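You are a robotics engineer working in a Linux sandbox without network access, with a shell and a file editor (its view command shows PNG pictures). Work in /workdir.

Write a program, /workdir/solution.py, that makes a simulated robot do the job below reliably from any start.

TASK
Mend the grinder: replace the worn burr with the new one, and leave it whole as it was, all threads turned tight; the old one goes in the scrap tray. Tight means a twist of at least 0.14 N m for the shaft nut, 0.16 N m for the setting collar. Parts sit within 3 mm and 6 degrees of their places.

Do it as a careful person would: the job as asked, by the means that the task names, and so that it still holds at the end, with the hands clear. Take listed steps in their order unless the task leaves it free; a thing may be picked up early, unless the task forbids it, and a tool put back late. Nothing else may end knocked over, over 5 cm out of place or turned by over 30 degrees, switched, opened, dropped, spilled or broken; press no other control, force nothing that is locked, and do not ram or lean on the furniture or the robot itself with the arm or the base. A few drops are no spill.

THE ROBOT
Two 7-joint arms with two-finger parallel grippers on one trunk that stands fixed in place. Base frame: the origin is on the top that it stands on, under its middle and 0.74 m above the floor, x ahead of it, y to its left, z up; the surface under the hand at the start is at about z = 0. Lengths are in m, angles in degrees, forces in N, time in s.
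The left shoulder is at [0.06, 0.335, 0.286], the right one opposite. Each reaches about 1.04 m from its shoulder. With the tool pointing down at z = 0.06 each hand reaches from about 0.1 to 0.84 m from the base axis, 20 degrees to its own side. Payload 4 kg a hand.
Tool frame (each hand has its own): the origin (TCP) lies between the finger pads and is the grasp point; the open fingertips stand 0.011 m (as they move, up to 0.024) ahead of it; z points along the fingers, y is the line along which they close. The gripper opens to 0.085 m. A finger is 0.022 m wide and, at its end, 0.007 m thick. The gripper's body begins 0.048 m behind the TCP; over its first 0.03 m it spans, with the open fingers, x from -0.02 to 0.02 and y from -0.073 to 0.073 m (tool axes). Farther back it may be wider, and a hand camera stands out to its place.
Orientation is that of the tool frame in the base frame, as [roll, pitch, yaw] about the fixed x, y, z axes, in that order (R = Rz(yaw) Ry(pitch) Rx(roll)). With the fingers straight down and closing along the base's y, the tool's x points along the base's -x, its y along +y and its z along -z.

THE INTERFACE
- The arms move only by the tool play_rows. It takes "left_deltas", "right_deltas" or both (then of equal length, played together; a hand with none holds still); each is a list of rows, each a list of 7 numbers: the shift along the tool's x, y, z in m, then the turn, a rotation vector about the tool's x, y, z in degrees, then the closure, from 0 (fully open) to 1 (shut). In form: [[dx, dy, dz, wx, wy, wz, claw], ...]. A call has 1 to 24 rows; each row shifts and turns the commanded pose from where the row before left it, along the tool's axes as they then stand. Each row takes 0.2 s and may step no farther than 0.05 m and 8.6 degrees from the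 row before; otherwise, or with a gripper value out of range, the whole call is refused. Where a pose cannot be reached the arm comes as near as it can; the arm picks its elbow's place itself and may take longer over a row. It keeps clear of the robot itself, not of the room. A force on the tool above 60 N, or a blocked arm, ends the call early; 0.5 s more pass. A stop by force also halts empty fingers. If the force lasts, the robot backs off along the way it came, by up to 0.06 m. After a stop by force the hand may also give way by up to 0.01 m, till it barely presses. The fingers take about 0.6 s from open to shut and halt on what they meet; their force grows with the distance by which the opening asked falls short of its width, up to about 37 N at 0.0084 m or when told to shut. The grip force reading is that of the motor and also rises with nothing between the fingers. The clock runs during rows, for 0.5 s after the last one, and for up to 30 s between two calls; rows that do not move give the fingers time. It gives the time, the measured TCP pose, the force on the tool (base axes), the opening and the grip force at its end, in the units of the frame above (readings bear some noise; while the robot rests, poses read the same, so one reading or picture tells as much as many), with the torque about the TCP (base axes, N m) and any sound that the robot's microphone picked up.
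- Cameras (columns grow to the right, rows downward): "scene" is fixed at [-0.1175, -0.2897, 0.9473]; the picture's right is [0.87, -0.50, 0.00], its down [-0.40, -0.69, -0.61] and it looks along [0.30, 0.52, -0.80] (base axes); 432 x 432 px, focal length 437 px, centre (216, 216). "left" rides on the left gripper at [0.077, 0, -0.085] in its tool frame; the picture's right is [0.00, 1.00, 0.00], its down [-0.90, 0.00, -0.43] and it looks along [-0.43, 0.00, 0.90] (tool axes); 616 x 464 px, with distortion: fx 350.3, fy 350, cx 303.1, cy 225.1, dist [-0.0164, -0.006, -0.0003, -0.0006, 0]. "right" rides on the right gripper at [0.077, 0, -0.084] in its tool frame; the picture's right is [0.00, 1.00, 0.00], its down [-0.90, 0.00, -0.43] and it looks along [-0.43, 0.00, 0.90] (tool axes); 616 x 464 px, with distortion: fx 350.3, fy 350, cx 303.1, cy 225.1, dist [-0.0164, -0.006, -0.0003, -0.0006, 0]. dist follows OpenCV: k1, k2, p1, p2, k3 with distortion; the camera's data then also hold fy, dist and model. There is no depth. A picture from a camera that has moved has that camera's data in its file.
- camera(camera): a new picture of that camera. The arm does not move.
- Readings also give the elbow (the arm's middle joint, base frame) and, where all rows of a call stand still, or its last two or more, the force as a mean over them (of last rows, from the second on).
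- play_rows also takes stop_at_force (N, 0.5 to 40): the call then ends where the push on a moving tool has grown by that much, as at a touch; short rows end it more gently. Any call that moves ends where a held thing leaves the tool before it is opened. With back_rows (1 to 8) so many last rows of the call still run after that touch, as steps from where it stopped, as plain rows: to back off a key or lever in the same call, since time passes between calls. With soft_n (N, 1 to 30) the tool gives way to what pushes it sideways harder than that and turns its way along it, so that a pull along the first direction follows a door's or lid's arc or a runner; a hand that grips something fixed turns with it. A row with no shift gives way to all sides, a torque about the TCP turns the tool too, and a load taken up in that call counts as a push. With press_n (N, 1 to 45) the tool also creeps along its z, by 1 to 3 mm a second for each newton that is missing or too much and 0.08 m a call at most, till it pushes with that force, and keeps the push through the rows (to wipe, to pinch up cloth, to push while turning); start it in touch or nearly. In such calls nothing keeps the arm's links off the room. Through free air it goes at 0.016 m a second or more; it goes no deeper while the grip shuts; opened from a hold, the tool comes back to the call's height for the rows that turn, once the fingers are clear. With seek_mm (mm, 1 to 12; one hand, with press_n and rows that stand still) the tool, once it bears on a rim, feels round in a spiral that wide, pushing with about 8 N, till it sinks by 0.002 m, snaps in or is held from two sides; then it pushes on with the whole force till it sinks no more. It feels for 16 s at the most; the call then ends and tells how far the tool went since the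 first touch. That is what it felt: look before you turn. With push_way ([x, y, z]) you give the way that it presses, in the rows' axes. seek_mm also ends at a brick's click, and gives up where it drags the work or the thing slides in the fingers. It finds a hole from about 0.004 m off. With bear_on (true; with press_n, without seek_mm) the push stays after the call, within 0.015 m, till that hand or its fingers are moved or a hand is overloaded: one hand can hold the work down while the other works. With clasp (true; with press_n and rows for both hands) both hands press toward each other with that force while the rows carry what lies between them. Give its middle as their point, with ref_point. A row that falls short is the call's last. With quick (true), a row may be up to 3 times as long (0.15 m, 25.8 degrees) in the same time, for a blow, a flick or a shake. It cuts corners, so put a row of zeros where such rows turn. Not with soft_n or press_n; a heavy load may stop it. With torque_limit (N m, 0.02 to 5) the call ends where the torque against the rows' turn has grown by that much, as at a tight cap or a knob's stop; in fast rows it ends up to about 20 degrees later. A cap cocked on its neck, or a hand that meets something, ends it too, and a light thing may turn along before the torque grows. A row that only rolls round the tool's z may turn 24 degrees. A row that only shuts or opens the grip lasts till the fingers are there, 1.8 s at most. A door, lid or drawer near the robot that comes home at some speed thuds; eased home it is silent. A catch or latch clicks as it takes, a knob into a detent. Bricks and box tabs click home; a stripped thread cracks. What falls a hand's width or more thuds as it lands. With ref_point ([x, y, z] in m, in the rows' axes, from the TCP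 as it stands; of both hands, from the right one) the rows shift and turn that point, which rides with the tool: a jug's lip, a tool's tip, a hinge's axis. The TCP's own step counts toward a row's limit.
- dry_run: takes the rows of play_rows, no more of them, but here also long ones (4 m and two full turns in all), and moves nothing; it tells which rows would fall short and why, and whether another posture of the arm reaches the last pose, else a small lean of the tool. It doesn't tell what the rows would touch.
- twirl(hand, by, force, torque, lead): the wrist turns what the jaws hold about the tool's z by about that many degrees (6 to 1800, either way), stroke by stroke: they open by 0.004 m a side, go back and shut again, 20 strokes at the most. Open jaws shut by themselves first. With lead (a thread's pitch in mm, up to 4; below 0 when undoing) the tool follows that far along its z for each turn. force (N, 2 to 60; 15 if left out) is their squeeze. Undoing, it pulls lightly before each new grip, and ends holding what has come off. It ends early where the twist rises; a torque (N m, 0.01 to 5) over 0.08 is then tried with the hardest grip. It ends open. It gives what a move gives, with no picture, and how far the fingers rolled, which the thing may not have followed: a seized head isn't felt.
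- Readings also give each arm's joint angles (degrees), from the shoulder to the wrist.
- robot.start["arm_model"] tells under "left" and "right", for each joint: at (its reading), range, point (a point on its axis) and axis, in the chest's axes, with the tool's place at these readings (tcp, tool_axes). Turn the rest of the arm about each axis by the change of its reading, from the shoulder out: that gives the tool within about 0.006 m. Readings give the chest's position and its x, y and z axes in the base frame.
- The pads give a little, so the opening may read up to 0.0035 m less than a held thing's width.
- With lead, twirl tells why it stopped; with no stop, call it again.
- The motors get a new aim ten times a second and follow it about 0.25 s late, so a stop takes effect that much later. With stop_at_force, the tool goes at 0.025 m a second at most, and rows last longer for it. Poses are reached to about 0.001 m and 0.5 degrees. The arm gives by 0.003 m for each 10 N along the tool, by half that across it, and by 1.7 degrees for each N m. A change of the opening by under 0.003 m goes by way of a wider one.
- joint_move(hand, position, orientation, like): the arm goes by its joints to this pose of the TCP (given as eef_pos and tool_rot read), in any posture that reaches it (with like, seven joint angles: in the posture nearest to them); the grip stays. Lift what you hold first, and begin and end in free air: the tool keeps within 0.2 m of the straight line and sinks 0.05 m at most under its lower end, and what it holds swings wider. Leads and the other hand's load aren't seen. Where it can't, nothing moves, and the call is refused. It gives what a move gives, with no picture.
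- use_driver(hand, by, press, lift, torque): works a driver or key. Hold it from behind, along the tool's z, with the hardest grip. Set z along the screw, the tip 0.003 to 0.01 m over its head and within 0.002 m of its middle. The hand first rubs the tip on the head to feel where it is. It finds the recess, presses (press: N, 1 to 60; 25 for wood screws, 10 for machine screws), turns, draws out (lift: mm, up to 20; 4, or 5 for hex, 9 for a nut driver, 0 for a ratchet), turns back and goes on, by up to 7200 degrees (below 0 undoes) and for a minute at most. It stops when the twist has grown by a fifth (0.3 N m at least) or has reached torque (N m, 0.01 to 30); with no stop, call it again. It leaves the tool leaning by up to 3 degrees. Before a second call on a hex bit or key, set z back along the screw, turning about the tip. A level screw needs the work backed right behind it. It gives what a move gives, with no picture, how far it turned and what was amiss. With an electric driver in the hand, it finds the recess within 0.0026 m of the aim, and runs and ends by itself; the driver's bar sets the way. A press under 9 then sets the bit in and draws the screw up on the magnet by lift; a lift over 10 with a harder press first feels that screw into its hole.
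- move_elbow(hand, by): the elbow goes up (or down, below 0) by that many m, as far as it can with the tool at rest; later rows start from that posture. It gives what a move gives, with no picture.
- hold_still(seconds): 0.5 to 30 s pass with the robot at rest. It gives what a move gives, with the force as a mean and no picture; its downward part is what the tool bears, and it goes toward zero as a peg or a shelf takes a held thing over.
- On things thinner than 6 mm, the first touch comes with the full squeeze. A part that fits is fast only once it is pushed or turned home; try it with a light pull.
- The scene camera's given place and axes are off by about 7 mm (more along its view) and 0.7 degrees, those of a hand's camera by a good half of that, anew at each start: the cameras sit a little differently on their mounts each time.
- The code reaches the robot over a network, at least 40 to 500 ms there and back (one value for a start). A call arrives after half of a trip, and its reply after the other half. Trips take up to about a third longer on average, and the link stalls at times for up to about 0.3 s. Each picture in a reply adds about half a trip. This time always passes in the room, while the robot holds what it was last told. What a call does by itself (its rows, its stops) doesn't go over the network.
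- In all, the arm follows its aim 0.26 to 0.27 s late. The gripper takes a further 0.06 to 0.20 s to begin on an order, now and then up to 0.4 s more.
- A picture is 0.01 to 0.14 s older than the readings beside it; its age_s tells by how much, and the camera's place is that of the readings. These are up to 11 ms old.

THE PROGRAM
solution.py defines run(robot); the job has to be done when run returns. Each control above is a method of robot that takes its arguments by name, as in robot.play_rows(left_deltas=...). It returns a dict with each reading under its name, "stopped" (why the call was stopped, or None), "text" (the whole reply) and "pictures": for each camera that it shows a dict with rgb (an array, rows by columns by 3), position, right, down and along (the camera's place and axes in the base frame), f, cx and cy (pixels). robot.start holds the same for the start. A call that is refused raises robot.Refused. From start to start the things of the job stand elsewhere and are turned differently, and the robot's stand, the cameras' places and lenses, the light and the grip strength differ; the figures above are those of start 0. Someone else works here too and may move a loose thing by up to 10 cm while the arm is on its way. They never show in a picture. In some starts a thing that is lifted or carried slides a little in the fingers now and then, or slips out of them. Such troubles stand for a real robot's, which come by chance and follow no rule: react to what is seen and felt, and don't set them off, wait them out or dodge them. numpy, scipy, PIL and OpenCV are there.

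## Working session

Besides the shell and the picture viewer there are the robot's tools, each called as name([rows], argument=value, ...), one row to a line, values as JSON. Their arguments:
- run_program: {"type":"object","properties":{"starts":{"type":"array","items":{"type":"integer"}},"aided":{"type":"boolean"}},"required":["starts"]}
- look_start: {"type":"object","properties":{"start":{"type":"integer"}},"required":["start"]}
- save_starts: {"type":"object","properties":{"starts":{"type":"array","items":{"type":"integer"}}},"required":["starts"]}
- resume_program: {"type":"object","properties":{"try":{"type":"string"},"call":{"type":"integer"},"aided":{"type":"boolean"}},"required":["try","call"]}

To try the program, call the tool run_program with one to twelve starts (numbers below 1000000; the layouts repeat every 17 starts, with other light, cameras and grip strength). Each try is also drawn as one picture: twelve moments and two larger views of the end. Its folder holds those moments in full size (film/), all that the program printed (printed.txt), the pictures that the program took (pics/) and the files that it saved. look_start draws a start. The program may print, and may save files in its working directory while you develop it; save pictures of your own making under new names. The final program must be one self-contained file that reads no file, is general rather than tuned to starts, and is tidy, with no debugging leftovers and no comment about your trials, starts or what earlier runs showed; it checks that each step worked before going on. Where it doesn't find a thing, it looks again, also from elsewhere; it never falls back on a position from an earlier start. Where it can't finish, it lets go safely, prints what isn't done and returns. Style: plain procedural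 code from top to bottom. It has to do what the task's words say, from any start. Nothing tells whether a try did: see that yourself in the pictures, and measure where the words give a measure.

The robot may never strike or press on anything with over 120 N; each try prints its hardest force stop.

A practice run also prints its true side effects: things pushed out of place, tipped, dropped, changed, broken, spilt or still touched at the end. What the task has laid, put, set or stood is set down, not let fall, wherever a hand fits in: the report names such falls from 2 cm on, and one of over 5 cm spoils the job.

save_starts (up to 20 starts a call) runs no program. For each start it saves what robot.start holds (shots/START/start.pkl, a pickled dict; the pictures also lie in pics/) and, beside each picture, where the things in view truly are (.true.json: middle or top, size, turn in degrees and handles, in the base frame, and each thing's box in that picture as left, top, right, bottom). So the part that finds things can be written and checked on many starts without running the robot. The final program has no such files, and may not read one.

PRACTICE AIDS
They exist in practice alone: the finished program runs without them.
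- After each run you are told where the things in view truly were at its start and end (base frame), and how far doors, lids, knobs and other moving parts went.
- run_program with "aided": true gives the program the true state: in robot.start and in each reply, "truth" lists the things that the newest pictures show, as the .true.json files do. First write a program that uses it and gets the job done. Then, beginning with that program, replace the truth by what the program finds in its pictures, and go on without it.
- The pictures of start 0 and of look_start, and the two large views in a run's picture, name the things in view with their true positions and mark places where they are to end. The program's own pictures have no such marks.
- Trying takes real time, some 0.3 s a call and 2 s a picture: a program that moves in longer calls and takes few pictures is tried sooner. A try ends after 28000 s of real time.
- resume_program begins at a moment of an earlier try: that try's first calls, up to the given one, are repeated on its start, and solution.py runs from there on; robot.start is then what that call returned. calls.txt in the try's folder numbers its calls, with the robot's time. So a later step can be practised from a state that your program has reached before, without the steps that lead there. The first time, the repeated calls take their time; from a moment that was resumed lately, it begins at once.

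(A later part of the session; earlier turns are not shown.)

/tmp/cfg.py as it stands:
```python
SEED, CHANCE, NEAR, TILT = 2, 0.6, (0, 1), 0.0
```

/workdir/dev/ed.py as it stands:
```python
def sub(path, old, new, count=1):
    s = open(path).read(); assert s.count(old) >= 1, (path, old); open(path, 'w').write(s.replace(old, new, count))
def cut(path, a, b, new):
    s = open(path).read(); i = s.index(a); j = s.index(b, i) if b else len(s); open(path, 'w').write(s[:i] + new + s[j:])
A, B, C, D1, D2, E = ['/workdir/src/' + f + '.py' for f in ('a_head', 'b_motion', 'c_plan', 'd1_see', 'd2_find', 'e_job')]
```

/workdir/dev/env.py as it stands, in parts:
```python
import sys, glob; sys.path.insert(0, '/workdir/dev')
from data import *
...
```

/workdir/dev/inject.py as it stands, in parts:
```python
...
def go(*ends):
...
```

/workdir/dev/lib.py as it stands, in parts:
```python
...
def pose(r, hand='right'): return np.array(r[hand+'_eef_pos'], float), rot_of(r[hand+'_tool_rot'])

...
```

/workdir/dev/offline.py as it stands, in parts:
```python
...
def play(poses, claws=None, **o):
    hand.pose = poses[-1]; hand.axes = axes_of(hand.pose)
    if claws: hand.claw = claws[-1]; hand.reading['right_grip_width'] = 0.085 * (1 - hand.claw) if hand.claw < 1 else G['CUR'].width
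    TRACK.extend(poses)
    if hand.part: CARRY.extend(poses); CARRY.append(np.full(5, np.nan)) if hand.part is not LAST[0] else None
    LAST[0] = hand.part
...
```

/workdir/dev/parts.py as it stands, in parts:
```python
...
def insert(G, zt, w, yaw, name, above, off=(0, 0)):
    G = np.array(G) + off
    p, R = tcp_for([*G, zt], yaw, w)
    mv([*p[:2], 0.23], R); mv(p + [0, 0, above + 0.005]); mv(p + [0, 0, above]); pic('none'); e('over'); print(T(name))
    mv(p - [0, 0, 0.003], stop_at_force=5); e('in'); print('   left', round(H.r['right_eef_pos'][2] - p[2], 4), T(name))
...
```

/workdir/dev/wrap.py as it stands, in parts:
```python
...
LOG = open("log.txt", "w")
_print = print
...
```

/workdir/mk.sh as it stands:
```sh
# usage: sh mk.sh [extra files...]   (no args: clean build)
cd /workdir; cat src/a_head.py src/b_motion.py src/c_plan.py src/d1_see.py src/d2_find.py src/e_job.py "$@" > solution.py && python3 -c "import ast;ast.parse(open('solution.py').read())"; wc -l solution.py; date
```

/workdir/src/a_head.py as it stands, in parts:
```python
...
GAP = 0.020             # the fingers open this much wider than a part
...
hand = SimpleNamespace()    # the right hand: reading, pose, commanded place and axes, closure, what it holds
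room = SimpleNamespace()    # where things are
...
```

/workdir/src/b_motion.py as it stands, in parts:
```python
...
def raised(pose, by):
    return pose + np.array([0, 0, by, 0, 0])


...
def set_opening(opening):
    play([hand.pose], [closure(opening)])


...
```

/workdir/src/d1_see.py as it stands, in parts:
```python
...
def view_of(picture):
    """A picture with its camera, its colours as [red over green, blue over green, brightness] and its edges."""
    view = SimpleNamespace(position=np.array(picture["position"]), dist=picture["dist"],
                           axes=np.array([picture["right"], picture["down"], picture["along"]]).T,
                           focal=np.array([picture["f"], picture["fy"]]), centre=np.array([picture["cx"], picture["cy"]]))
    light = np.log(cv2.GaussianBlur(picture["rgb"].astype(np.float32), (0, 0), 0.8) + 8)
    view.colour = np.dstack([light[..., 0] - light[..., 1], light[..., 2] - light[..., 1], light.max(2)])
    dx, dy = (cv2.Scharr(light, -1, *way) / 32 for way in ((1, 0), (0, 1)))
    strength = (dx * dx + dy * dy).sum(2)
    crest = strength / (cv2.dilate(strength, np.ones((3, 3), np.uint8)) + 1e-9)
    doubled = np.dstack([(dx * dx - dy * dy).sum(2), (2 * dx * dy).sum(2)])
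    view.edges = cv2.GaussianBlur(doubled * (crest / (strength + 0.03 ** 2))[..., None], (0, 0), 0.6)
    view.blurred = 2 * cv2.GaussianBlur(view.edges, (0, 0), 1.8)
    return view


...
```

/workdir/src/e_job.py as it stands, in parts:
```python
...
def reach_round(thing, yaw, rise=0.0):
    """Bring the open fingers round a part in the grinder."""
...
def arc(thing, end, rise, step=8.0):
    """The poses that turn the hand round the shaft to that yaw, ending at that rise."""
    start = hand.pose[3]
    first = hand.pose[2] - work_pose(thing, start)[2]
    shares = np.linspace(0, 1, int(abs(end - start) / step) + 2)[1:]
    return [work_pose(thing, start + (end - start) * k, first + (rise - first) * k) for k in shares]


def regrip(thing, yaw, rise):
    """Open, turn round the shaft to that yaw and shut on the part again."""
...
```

```bash
cd /workdir && python3 - <<'E'
import sys; sys.path.insert(0,'/workdir/dev')
from ed import *
sub(D1,'''    view = SimpleNamespace(position=np.array(picture["position"]), dist=picture["dist"],
                           axes=np.array([picture["right"], picture["down"], picture["along"]]).T,
                           focal=np.array([picture["f"], picture["fy"]]), centre=np.array([picture["cx"], picture["cy"]]))
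''','''    view = SimpleNamespace(
        position=np.array(picture["position"]), axes=np.array([picture[way] for way in ("right", "down", "along")]).T,
        focal=np.array([picture["f"], picture["fy"]]), centre=np.array([picture["cx"], picture["cy"]]),
        dist=picture["dist"])
''')
E
(OMP_NUM_THREADS=1 timeout 550 python3 dev/offline.py 0 2 4 6 8 10 12 14 16 > /tmp/o1 2>&1 &  OMP_NUM_THREADS=1 timeout 550 python3 dev/offline.py 1 3 5 7 9 11 13 15 >/tmp/o2 2>&1; wait); cat /tmp/o1 /tmp/o2 | sed -E 's/ top [0-9.]+//g' | cut -c1-210
```

```text
0 [0.164 0.23 ] roat (0.16 0.07 y-37) llar (0.36 0.02 y-37) ring (0.26 0.07 y-37)  nut (0.36 -0.11 y-37) worm (0.26 0.14 y-37) burr (0.21 -0.08 y-30) new y15 l10 8s
2 [0.114 0.23 ] roat (0.31 -0.03 y-60) llar (0.36 -0.16 y-60) ring (0.16 0.04 y-60)  nut (0.26 0.02 y-60) worm (0.28 -0.26 y-60) burr (0.18 -0.08 y-15) new y-60 l10 15s
4 [0.064 0.13 ] roat (0.18 0.09 y-37) llar (0.28 -0.28 y-37) ring (0.11 -0.06 y-37)  nut (0.21 0.02 y-37) worm (0.26 -0.41 y-37) burr (0.22 -0.10 y-45) new y-15 l10 15s
6 [0.164 0.23 ] roat (0.18 0.04 y-37) llar (0.33 -0.06 y-37) ring (0.31 -0.18 y-37)  nut (0.41 -0.16 y-37) worm (0.41 -0.01 y-37) burr (0.17 -0.11 y-30) new y-90 l10 14s
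8 [0.064 0.23 ] roat (0.33 -0.11 y-75) llar (0.30 -0.23 y-75) ring (0.30 -0.01 y-75)  nut (0.18 0.04 y-75) worm (0.23 0.01 y-75) burr (0.18 -0.09 y-60) new y-45 l10 14s
10 [0.164 0.23 ] roat (0.36 -0.06 y-37) llar (0.18 0.07 y-37) ring (0.33 -0.18 y-37)  nut (0.10 0.11 y-67) worm (0.28 -0.28 y-37) burr (0.20 -0.07 y-15) new y-75 l10 13s
12 [0.164 0.23 ] roat (0.16 0.07 y-37) llar (0.36 -0.06 y-37) ring (0.23 0.02 y-37)  nut (0.31 -0.16 y-37) worm (0.23 0.11 y-67) burr (0.18 -0.13 y-30) new y-45 l10 9s
14 [0.164 0.18 ] roat (0.23 0.04 y-37) llar (0.41 -0.11 y-37) ring (0.13 -0.06 y-37)  nut (0.28 -0.03 y-37) worm (0.36 -0.21 y-37) burr (0.22 -0.15 y-45) new y-15 l10 9s
16 [0.164 0.23 ] roat (0.23 0.07 y-37) llar (0.33 -0.06 y-37) ring (0.31 -0.18 y-37)  nut (0.41 -0.16 y-37) worm (0.41 -0.01 y-37) burr (0.17 -0.07 y-45) new y-60 l10 9s
1 [0.164 0.23 ] roat (0.28 -0.01 y-37) llar (0.16 0.07 y-37) ring (0.41 -0.01 y-37)  nut (0.33 -0.11 y-37) worm (0.23 0.04 y-37) burr (0.16 -0.10 y-15) new y-45 l10 8s
3 [0.164 0.23 ] roat (0.18 0.07 y-37) llar (0.36 -0.06 y-37) ring (0.26 0.14 y-37)  nut (0.28 0.04 y-37) worm (0.10 0.11 y-67) burr (0.21 -0.10 y-15) new y-30 l10 8s
5 [0.114 0.18 ] roat (0.36 -0.08 y-37) llar (0.33 -0.21 y-37) ring (0.28 -0.33 y-37)  nut (0.11 -0.06 y-37) worm (0.31 -0.03 y-37) burr (0.20 -0.10 y-45) new y-45 l10 14s
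7 [0.064 0.13 ] roat (0.31 -0.16 y-37) llar (0.31 -0.33 y-37) ring (0.23 -0.43 y-37)  nut (0.31 -0.23 y-37) worm (0.31 -0.46 y-37) burr (0.20 -0.19 y15) new y-30 l10 22s
9 [0.164 0.23 ] roat (0.33 -0.08 y-37) llar (0.28 -0.21 y-37) ring (0.16 0.07 y-37)  nut (0.26 -0.01 y-37) worm (0.25 0.14 y-67) burr (0.17 -0.06 y-15) new y-90 l10 8s
11 missing 'scrap'
13 [0.114 0.23 ] roat (0.33 0.02 y-60) llar (0.38 -0.11 y-60) ring (0.21 0.07 y-60)  nut (0.21 0.17 y-60) worm (0.11 0.12 y-60) burr (0.19 -0.07 y-120) new y-15 l10 8s
15 [0.164 0.23 ] roat (0.16 0.09 y-37) llar (0.33 -0.01 y-37) ring (0.36 -0.13 y-37)  nut (0.23 0.07 y-37) worm (0.41 0.04 y-37) burr (0.19 -0.06 y-30) new y-45 l10 9s
```

```bash
cd /workdir && cat > dev/t_undo.py <<'E'


# ---- test: measure the twist that undoes a part after it was screwed on, then tighten again
_screw_on = screw_on
def undo_twist(thing, tag):
    regrip(thing, room.low + 5, 0); out = []
    for k in range(16):
        play(arc(thing, hand.pose[3] + 1.5, 0, 3.5))
        out.append((hand.reading["right_torque"][2], *[round(t["yaw"]) for t in hand.reading.get("truth", []) if t["name"] == thing.name]))
    _print("UNDO", tag, thing.name, "grip", hand.reading["right_gripper_force"], "peak", min(o[0] for o in out), out, file=LOG, flush=True)
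    set_opening(thing.width + GAP / 2)
def screw_on(thing):
    good = _screw_on(thing)
    if good:
        undo_twist(thing, "mine")
        _screw_on(SimpleNamespace(**{**vars(thing), "turns": 0.1}))
    return good
_unscrew = unscrew
def unscrew(thing, rise):
    if rise == 0:
        reach_round(thing, room.low, rise); undo_twist(thing, "original"); go(raised(hand.pose, 0.163 - thing.seat - thing.tip))
    return _unscrew(thing, rise)
E
echo "SEED, CHANCE, NEAR, TILT = 5, 0.22, (0.0, 1.0), 0.25" > /tmp/cfg.py
sh mk.sh dev/wrap.py /tmp/cfg.py dev/inject.py dev/t_undo.py
```

```text
1329 solution.py
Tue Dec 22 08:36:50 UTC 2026
```

run_program(starts=[500,513,514,515,516,521,522,523,524,525,526,527], aided=true)

```text
start 500: the program ran to its end; ended at 3013 s after 972 calls; force stops 1, the hardest at 71 N; side effects: none; picture: runs/039_start500/film.png
truly, at the start (base frame, m): new burr middle [0.073, -0.071, 0.013], turned -88.0 degrees; bean throat middle [0.064, 0.13, 0.137], turned -90.0 degrees; setting collar middle [0.064, 0.13, 0.112], turned -90.0 degrees; scrap top [0.176, -0.193, 0.004], turned -77.0 degrees; grinder leaflet middle [0.237, 0.134, 0.133], turned -88.0 degrees
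truly, at the end (base frame, m): new burr middle [0.073, -0.071, 0.013], turned -88.0 degrees; grinding ring middle [0.064, 0.13, 0.106], turned -90.0 degrees; bean throat middle [0.301, -0.151, 0.015], turned 30.0 degrees; setting collar middle [0.167, -0.225, 0.034], turned 146.0 degrees; scrap top [0.175, -0.194, 0.004], turned -78.0 degrees; scrap tray middle [0.175, -0.194, 0.014], turned -78.0 degrees; grinder leaflet middle [0.231, 0.135, 0.133], turned -87.0 degrees
stopped: no clear way for the hand

start 513: the program ran to its end; ended at 1109 s after 617 calls; force stops 0; side effects: gr collar on the floor; picture: runs/039_start513/film.png
truly, at the start (base frame, m): new burr middle [0.013, 0.126, 0.013], turned -56.0 degrees; bean throat middle [0.164, 0.23, 0.137], turned -90.0 degrees; shaft nut middle [0.164, 0.23, 0.136], turned -90.0 degrees; setting collar middle [0.164, 0.23, 0.112], turned -90.0 degrees; scrap top [0.202, -0.097, 0.004], turned -73.0 degrees; grinder leaflet middle [0.442, 0.279, 0.133], turned -90.0 degrees; scrap tray middle [0.202, -0.097, 0.014], turned -73.0 degrees
truly, at the end (base frame, m): new burr middle [0.164, 0.23, 0.105], turned -64.0 degrees; grinding ring middle [0.164, 0.23, 0.106], turned -83.0 degrees; bean throat middle [0.174, 0.07, 0.015], turned -92.0 degrees; shaft nut middle [0.164, 0.23, 0.136], turned 92.0 degrees; worn burr middle [0.199, -0.096, 0.017], turned -24.0 degrees; scrap top [0.199, -0.098, 0.004], turned -75.0 degrees; scrap tray middle [0.199, -0.098, 0.014], turned -75.0 degrees
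stopped: the setting collar is nowhere to be seen

start 514: the program ran to its end; ended at 1631 s after 772 calls; force stops 0; side effects: none; picture: runs/039_start514/film.png
truly, at the start (base frame, m): new burr middle [0.113, 0.025, 0.013], turned -100.0 degrees; bean throat middle [0.064, 0.13, 0.137], turned -90.0 degrees; shaft nut middle [0.064, 0.13, 0.136], turned -90.0 degrees; setting collar middle [0.064, 0.13, 0.112], turned -90.0 degrees; scrap top [0.21, -0.096, 0.004], turned -98.0 degrees; grinder leaflet middle [0.33, 0.249, 0.133], turned -86.0 degrees; scrap tray middle [0.21, -0.096, 0.014], turned -98.0 degrees
truly, at the end (base frame, m): new burr middle [0.063, 0.13, 0.105], turned 154.0 degrees; feed worm middle [0.063, 0.13, 0.124], turned -63.0 degrees; grinding ring middle [-0.014, -0.244, 0.022], turned -127.0 degrees; bean throat middle [0.176, 0.074, 0.015], turned -90.0 degrees; shaft nut middle [0.064, 0.13, 0.136], turned -127.0 degrees; setting collar middle [0.301, -0.25, 0.018], turned -8.0 degrees; worn burr middle [0.211, -0.097, 0.017], turned -97.0 degrees; scrap top [0.217, -0.101, 0.004], turned -103.0 degrees; scrap tray middle [0.217, -0.101, 0.014], turned -103.0 degrees
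stopped: the grinding ring is nowhere to be seen

start 515: the program ran to its end; ended at 1303 s after 681 calls; force stops 0; side effects: none; picture: runs/039_start515/film.png
truly, at the start (base frame, m): new burr middle [0.154, 0.078, 0.013], turned -98.0 degrees; bean throat middle [0.114, 0.18, 0.137], turned -90.0 degrees; shaft nut middle [0.114, 0.18, 0.136], turned -90.0 degrees; setting collar middle [0.114, 0.18, 0.112], turned -90.0 degrees; scrap top [0.194, -0.092, 0.004], turned -103.0 degrees; grinder leaflet middle [0.326, 0.255, 0.133], turned -83.0 degrees; scrap tray middle [0.194, -0.092, 0.014], turned -103.0 degrees
truly, at the end (base frame, m): new burr middle [0.114, 0.181, 0.105], turned -90.0 degrees; feed worm middle [0.113, 0.18, 0.124], turned -29.0 degrees; grinding ring middle [0.114, 0.181, 0.106], turned -113.0 degrees; bean throat middle [0.114, 0.18, 0.137], turned -75.0 degrees; shaft nut middle [0.114, 0.18, 0.136], turned -96.0 degrees; setting collar middle [0.114, 0.18, 0.112], turned -107.0 degrees; worn burr middle [0.193, -0.095, 0.017], turned -171.0 degrees; scrap top [0.194, -0.092, 0.004], turned -103.0 degrees; grinder leaflet middle [0.326, 0.255, 0.133], turned -83.0 degrees; scrap tray middle [0.194, -0.092, 0.014], turned -103.0 degrees
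the grinder is mended

start 516: the program ran to its end; ended at 1298 s after 668 calls; force stops 0; side effects: none; picture: runs/039_start516/film.png
truly, at the start (base frame, m): new burr middle [0.124, 0.142, 0.013], turned -126.0 degrees; bean throat middle [0.164, 0.23, 0.137], turned -90.0 degrees; shaft nut middle [0.164, 0.23, 0.136], turned -90.0 degrees; setting collar middle [0.164, 0.23, 0.112], turned -90.0 degrees; scrap top [0.159, -0.108, 0.004], turned -102.0 degrees; grinder leaflet middle [0.338, 0.264, 0.133], turned -86.0 degrees; scrap tray middle [0.159, -0.108, 0.014], turned -102.0 degrees
truly, at the end (base frame, m): new burr middle [0.164, 0.23, 0.105], turned -74.0 degrees; feed worm middle [0.164, 0.23, 0.124], turned 2.0 degrees; grinding ring middle [0.164, 0.23, 0.106], turned -79.0 degrees; bean throat middle [0.164, 0.23, 0.137], turned -83.0 degrees; shaft nut middle [0.164, 0.23, 0.136], turned -47.0 degrees; setting collar middle [0.164, 0.23, 0.112], turned -102.0 degrees; worn burr middle [0.16, -0.106, 0.017], turned -81.0 degrees; scrap top [0.159, -0.108, 0.004], turned -102.0 degrees; grinder leaflet middle [0.338, 0.264, 0.133], turned -86.0 degrees; scrap tray middle [0.159, -0.108, 0.014], turned -102.0 degrees
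the grinder is mended

start 521: the program ran to its end; ended at 1313 s after 713 calls; force stops 0; side effects: none; picture: runs/039_start521/film.png
truly, at the start (base frame, m): new burr middle [0.221, 0.141, 0.013], turned -59.0 degrees; bean throat middle [0.164, 0.23, 0.137], turned -90.0 degrees; shaft nut middle [0.164, 0.23, 0.136], turned -90.0 degrees; setting collar middle [0.164, 0.23, 0.112], turned -90.0 degrees; scrap top [0.159, -0.092, 0.004], turned -83.0 degrees; grinder leaflet middle [0.397, 0.356, 0.133], turned -102.0 degrees
truly, at the end (base frame, m): new burr middle [0.164, 0.23, 0.105], turned -66.0 degrees; feed worm middle [0.164, 0.229, 0.124], turned -82.0 degrees; grinding ring middle [0.164, 0.23, 0.106], turned -94.0 degrees; bean throat middle [0.164, 0.23, 0.137], turned -73.0 degrees; shaft nut middle [0.164, 0.23, 0.136], turned -20.0 degrees; setting collar middle [0.164, 0.23, 0.112], turned -114.0 degrees; worn burr middle [0.161, -0.092, 0.017], turned -82.0 degrees; scrap top [0.159, -0.092, 0.004], turned -83.0 degrees; grinder leaflet middle [0.397, 0.356, 0.133], turned -102.0 degrees; scrap tray middle [0.159, -0.092, 0.014], turned -83.0 degrees
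the grinder is mended

start 522: the program ran to its end; ended at 1334 s after 624 calls; force stops 0; side effects: none; picture: runs/039_start522/film.png
truly, at the start (base frame, m): new burr middle [0.047, 0.14, 0.013], turned -100.0 degrees; bean throat middle [0.164, 0.23, 0.137], turned -90.0 degrees; shaft nut middle [0.164, 0.23, 0.136], turned -90.0 degrees; setting collar middle [0.164, 0.23, 0.112], turned -90.0 degrees; scrap top [0.172, -0.121, 0.004], turned -99.0 degrees; grinder leaflet middle [0.406, 0.255, 0.133], turned -101.0 degrees
truly, at the end (base frame, m): new burr middle [0.164, 0.229, 0.105], turned -92.0 degrees; feed worm middle [0.164, 0.229, 0.124], turned -85.0 degrees; grinding ring middle [0.164, 0.23, 0.106], turned -12.0 degrees; bean throat middle [0.164, 0.229, 0.137], turned -83.0 degrees; shaft nut middle [0.164, 0.23, 0.136], turned -127.0 degrees; setting collar middle [0.164, 0.23, 0.112], turned -113.0 degrees; worn burr middle [0.171, -0.121, 0.017], turned -81.0 degrees; scrap top [0.172, -0.121, 0.004], turned -98.0 degrees; grinder leaflet middle [0.406, 0.255, 0.133], turned -101.0 degrees; scrap tray middle [0.172, -0.121, 0.014], turned -98.0 degrees
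the grinder is mended

start 523: the program ran to its end; ended at 773 s after 437 calls; force stops 0; side effects: none; picture: runs/039_start523/film.png
truly, at the start (base frame, m): new burr middle [0.12, 0.075, 0.013], turned -72.0 degrees; bean throat middle [0.114, 0.23, 0.137], turned -90.0 degrees; setting collar middle [0.114, 0.23, 0.112], turned -90.0 degrees; scrap top [0.198, -0.063, 0.004], turned -61.0 degrees; grinder leaflet middle [0.358, 0.33, 0.133], turned -94.0 degrees; scrap tray middle [0.198, -0.063, 0.014], turned -61.0 degrees
truly, at the end (base frame, m): new burr middle [0.12, 0.075, 0.013], turned -72.0 degrees; feed worm middle [0.114, 0.23, 0.124], turned -90.0 degrees; grinding ring middle [0.201, 0.075, 0.014], turned -91.0 degrees; bean throat middle [0.324, 0.027, 0.015], turned -88.0 degrees; shaft nut middle [0.276, -0.199, 0.006], turned -5.0 degrees; setting collar middle [0.375, -0.099, 0.018], turned -96.0 degrees; worn burr middle [0.114, 0.23, 0.105], turned -90.0 degrees; scrap top [0.444, -0.219, 0.004], turned 91.0 degrees; scrap tray middle [0.444, -0.219, 0.014], turned 91.0 degrees
stopped: no clear way for the hand

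start 524: the program ran to its end; ended at 1167 s after 530 calls; force stops 0; side effects: none; picture: runs/039_start524/film.png
truly, at the start (base frame, m): new burr middle [0.119, 0.033, 0.013], turned -62.0 degrees; feed worm middle [0.164, 0.18, 0.124], turned -90.0 degrees; bean throat middle [0.164, 0.18, 0.137], turned -90.0 degrees; shaft nut middle [0.164, 0.18, 0.136], turned -90.0 degrees; setting collar middle [0.164, 0.18, 0.112], turned -90.0 degrees; scrap top [0.212, -0.139, 0.004], turned -132.0 degrees; grinder leaflet middle [0.419, 0.223, 0.133], turned -91.0 degrees; scrap tray middle [0.212, -0.139, 0.014], turned -132.0 degrees
truly, at the end (base frame, m): new burr middle [0.164, 0.18, 0.105], turned -132.0 degrees; feed worm middle [0.164, 0.18, 0.124], turned -84.0 degrees; grinding ring middle [0.164, 0.18, 0.106], turned -83.0 degrees; bean throat middle [0.164, 0.18, 0.137], turned -83.0 degrees; shaft nut middle [0.164, 0.18, 0.136], turned -122.0 degrees; setting collar middle [0.164, 0.18, 0.112], turned -111.0 degrees; worn burr middle [0.212, -0.14, 0.017], turned -97.0 degrees; scrap top [0.212, -0.139, 0.004], turned -132.0 degrees; grinder leaflet middle [0.419, 0.223, 0.133], turned -91.0 degrees; scrap tray middle [0.212, -0.139, 0.014], turned -132.0 degrees
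the grinder is mended

start 525: the program ran to its end; ended at 1501 s after 806 calls; force stops 0; side effects: none; picture: runs/039_start525/film.png
truly, at the start (base frame, m): new burr middle [0.042, 0.145, 0.013], turned -67.0 degrees; feed worm middle [0.164, 0.23, 0.124], turned -90.0 degrees; bean throat middle [0.164, 0.23, 0.137], turned -90.0 degrees; shaft nut middle [0.164, 0.23, 0.136], turned -90.0 degrees; setting collar middle [0.164, 0.23, 0.112], turned -90.0 degrees; scrap top [0.177, -0.057, 0.004], turned -79.0 degrees; grinder leaflet middle [0.357, 0.322, 0.133], turned -88.0 degrees; scrap tray middle [0.177, -0.057, 0.014], turned -79.0 degrees
truly, at the end (base frame, m): new burr middle [0.164, 0.23, 0.105], turned -54.0 degrees; feed worm middle [0.164, 0.23, 0.124], turned -84.0 degrees; grinding ring middle [0.164, 0.23, 0.106], turned -25.0 degrees; bean throat middle [0.164, 0.229, 0.137], turned -84.0 degrees; shaft nut middle [0.164, 0.23, 0.136], turned 18.0 degrees; setting collar middle [0.164, 0.23, 0.112], turned -84.0 degrees; worn burr middle [0.178, -0.054, 0.017], turned -67.0 degrees; scrap top [0.177, -0.057, 0.004], turned -79.0 degrees; grinder leaflet middle [0.357, 0.322, 0.133], turned -88.0 degrees; scrap tray middle [0.177, -0.057, 0.014], turned -79.0 degrees
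the grinder is mended

start 526: the program ran to its end; ended at 1198 s after 562 calls; force stops 0; side effects: none; picture: runs/039_start526/film.png
truly, at the start (base frame, m): new burr middle [0.144, 0.127, 0.013], turned -94.0 degrees; bean throat middle [0.164, 0.23, 0.137], turned -90.0 degrees; shaft nut middle [0.164, 0.23, 0.136], turned -90.0 degrees; setting collar middle [0.164, 0.23, 0.112], turned -90.0 degrees; scrap top [0.158, -0.065, 0.004], turned -99.0 degrees; grinder leaflet middle [0.405, 0.279, 0.133], turned -91.0 degrees; scrap tray middle [0.158, -0.065, 0.014], turned -99.0 degrees
truly, at the end (base frame, m): new burr middle [0.164, 0.23, 0.105], turned -72.0 degrees; feed worm middle [0.164, 0.23, 0.124], turned -96.0 degrees; grinding ring middle [0.164, 0.23, 0.106], turned -83.0 degrees; bean throat middle [0.165, 0.229, 0.137], turned -93.0 degrees; shaft nut middle [0.164, 0.23, 0.136], turned -128.0 degrees; setting collar middle [0.164, 0.23, 0.112], turned -113.0 degrees; worn burr middle [0.161, -0.065, 0.017], turned -96.0 degrees; scrap top [0.158, -0.065, 0.004], turned -99.0 degrees; grinder leaflet middle [0.405, 0.279, 0.133], turned -91.0 degrees; scrap tray middle [0.158, -0.065, 0.014], turned -99.0 degrees
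the grinder is mended

start 527: the program ran to its end; ended at 1000 s after 491 calls; force stops 0; side effects: none; picture: runs/039_start527/film.png
truly, at the start (base frame, m): new burr middle [0.043, 0.11, 0.013], turned -110.0 degrees; bean throat middle [0.164, 0.23, 0.137], turned -90.0 degrees; shaft nut middle [0.164, 0.23, 0.136], turned -90.0 degrees; setting collar middle [0.164, 0.23, 0.112], turned -90.0 degrees; scrap top [0.197, -0.072, 0.004], turned -87.0 degrees; grinder leaflet middle [0.358, 0.356, 0.133], turned -80.0 degrees; scrap tray middle [0.197, -0.072, 0.014], turned -87.0 degrees
truly, at the end (base frame, m): new burr middle [0.164, 0.23, 0.105], turned -163.0 degrees; feed worm middle [0.164, 0.23, 0.124], turned -97.0 degrees; grinding ring middle [0.164, 0.23, 0.106], turned -83.0 degrees; bean throat middle [0.164, 0.231, 0.137], turned -83.0 degrees; shaft nut middle [0.164, 0.23, 0.136], turned -125.0 degrees; setting collar middle [0.164, 0.23, 0.112], turned -110.0 degrees; worn burr middle [0.196, -0.07, 0.017], turned -82.0 degrees; scrap top [0.197, -0.072, 0.004], turned -87.0 degrees; grinder leaflet middle [0.358, 0.356, 0.133], turned -80.0 degrees; scrap tray middle [0.197, -0.072, 0.014], turned -87.0 degrees
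the grinder is mended
```

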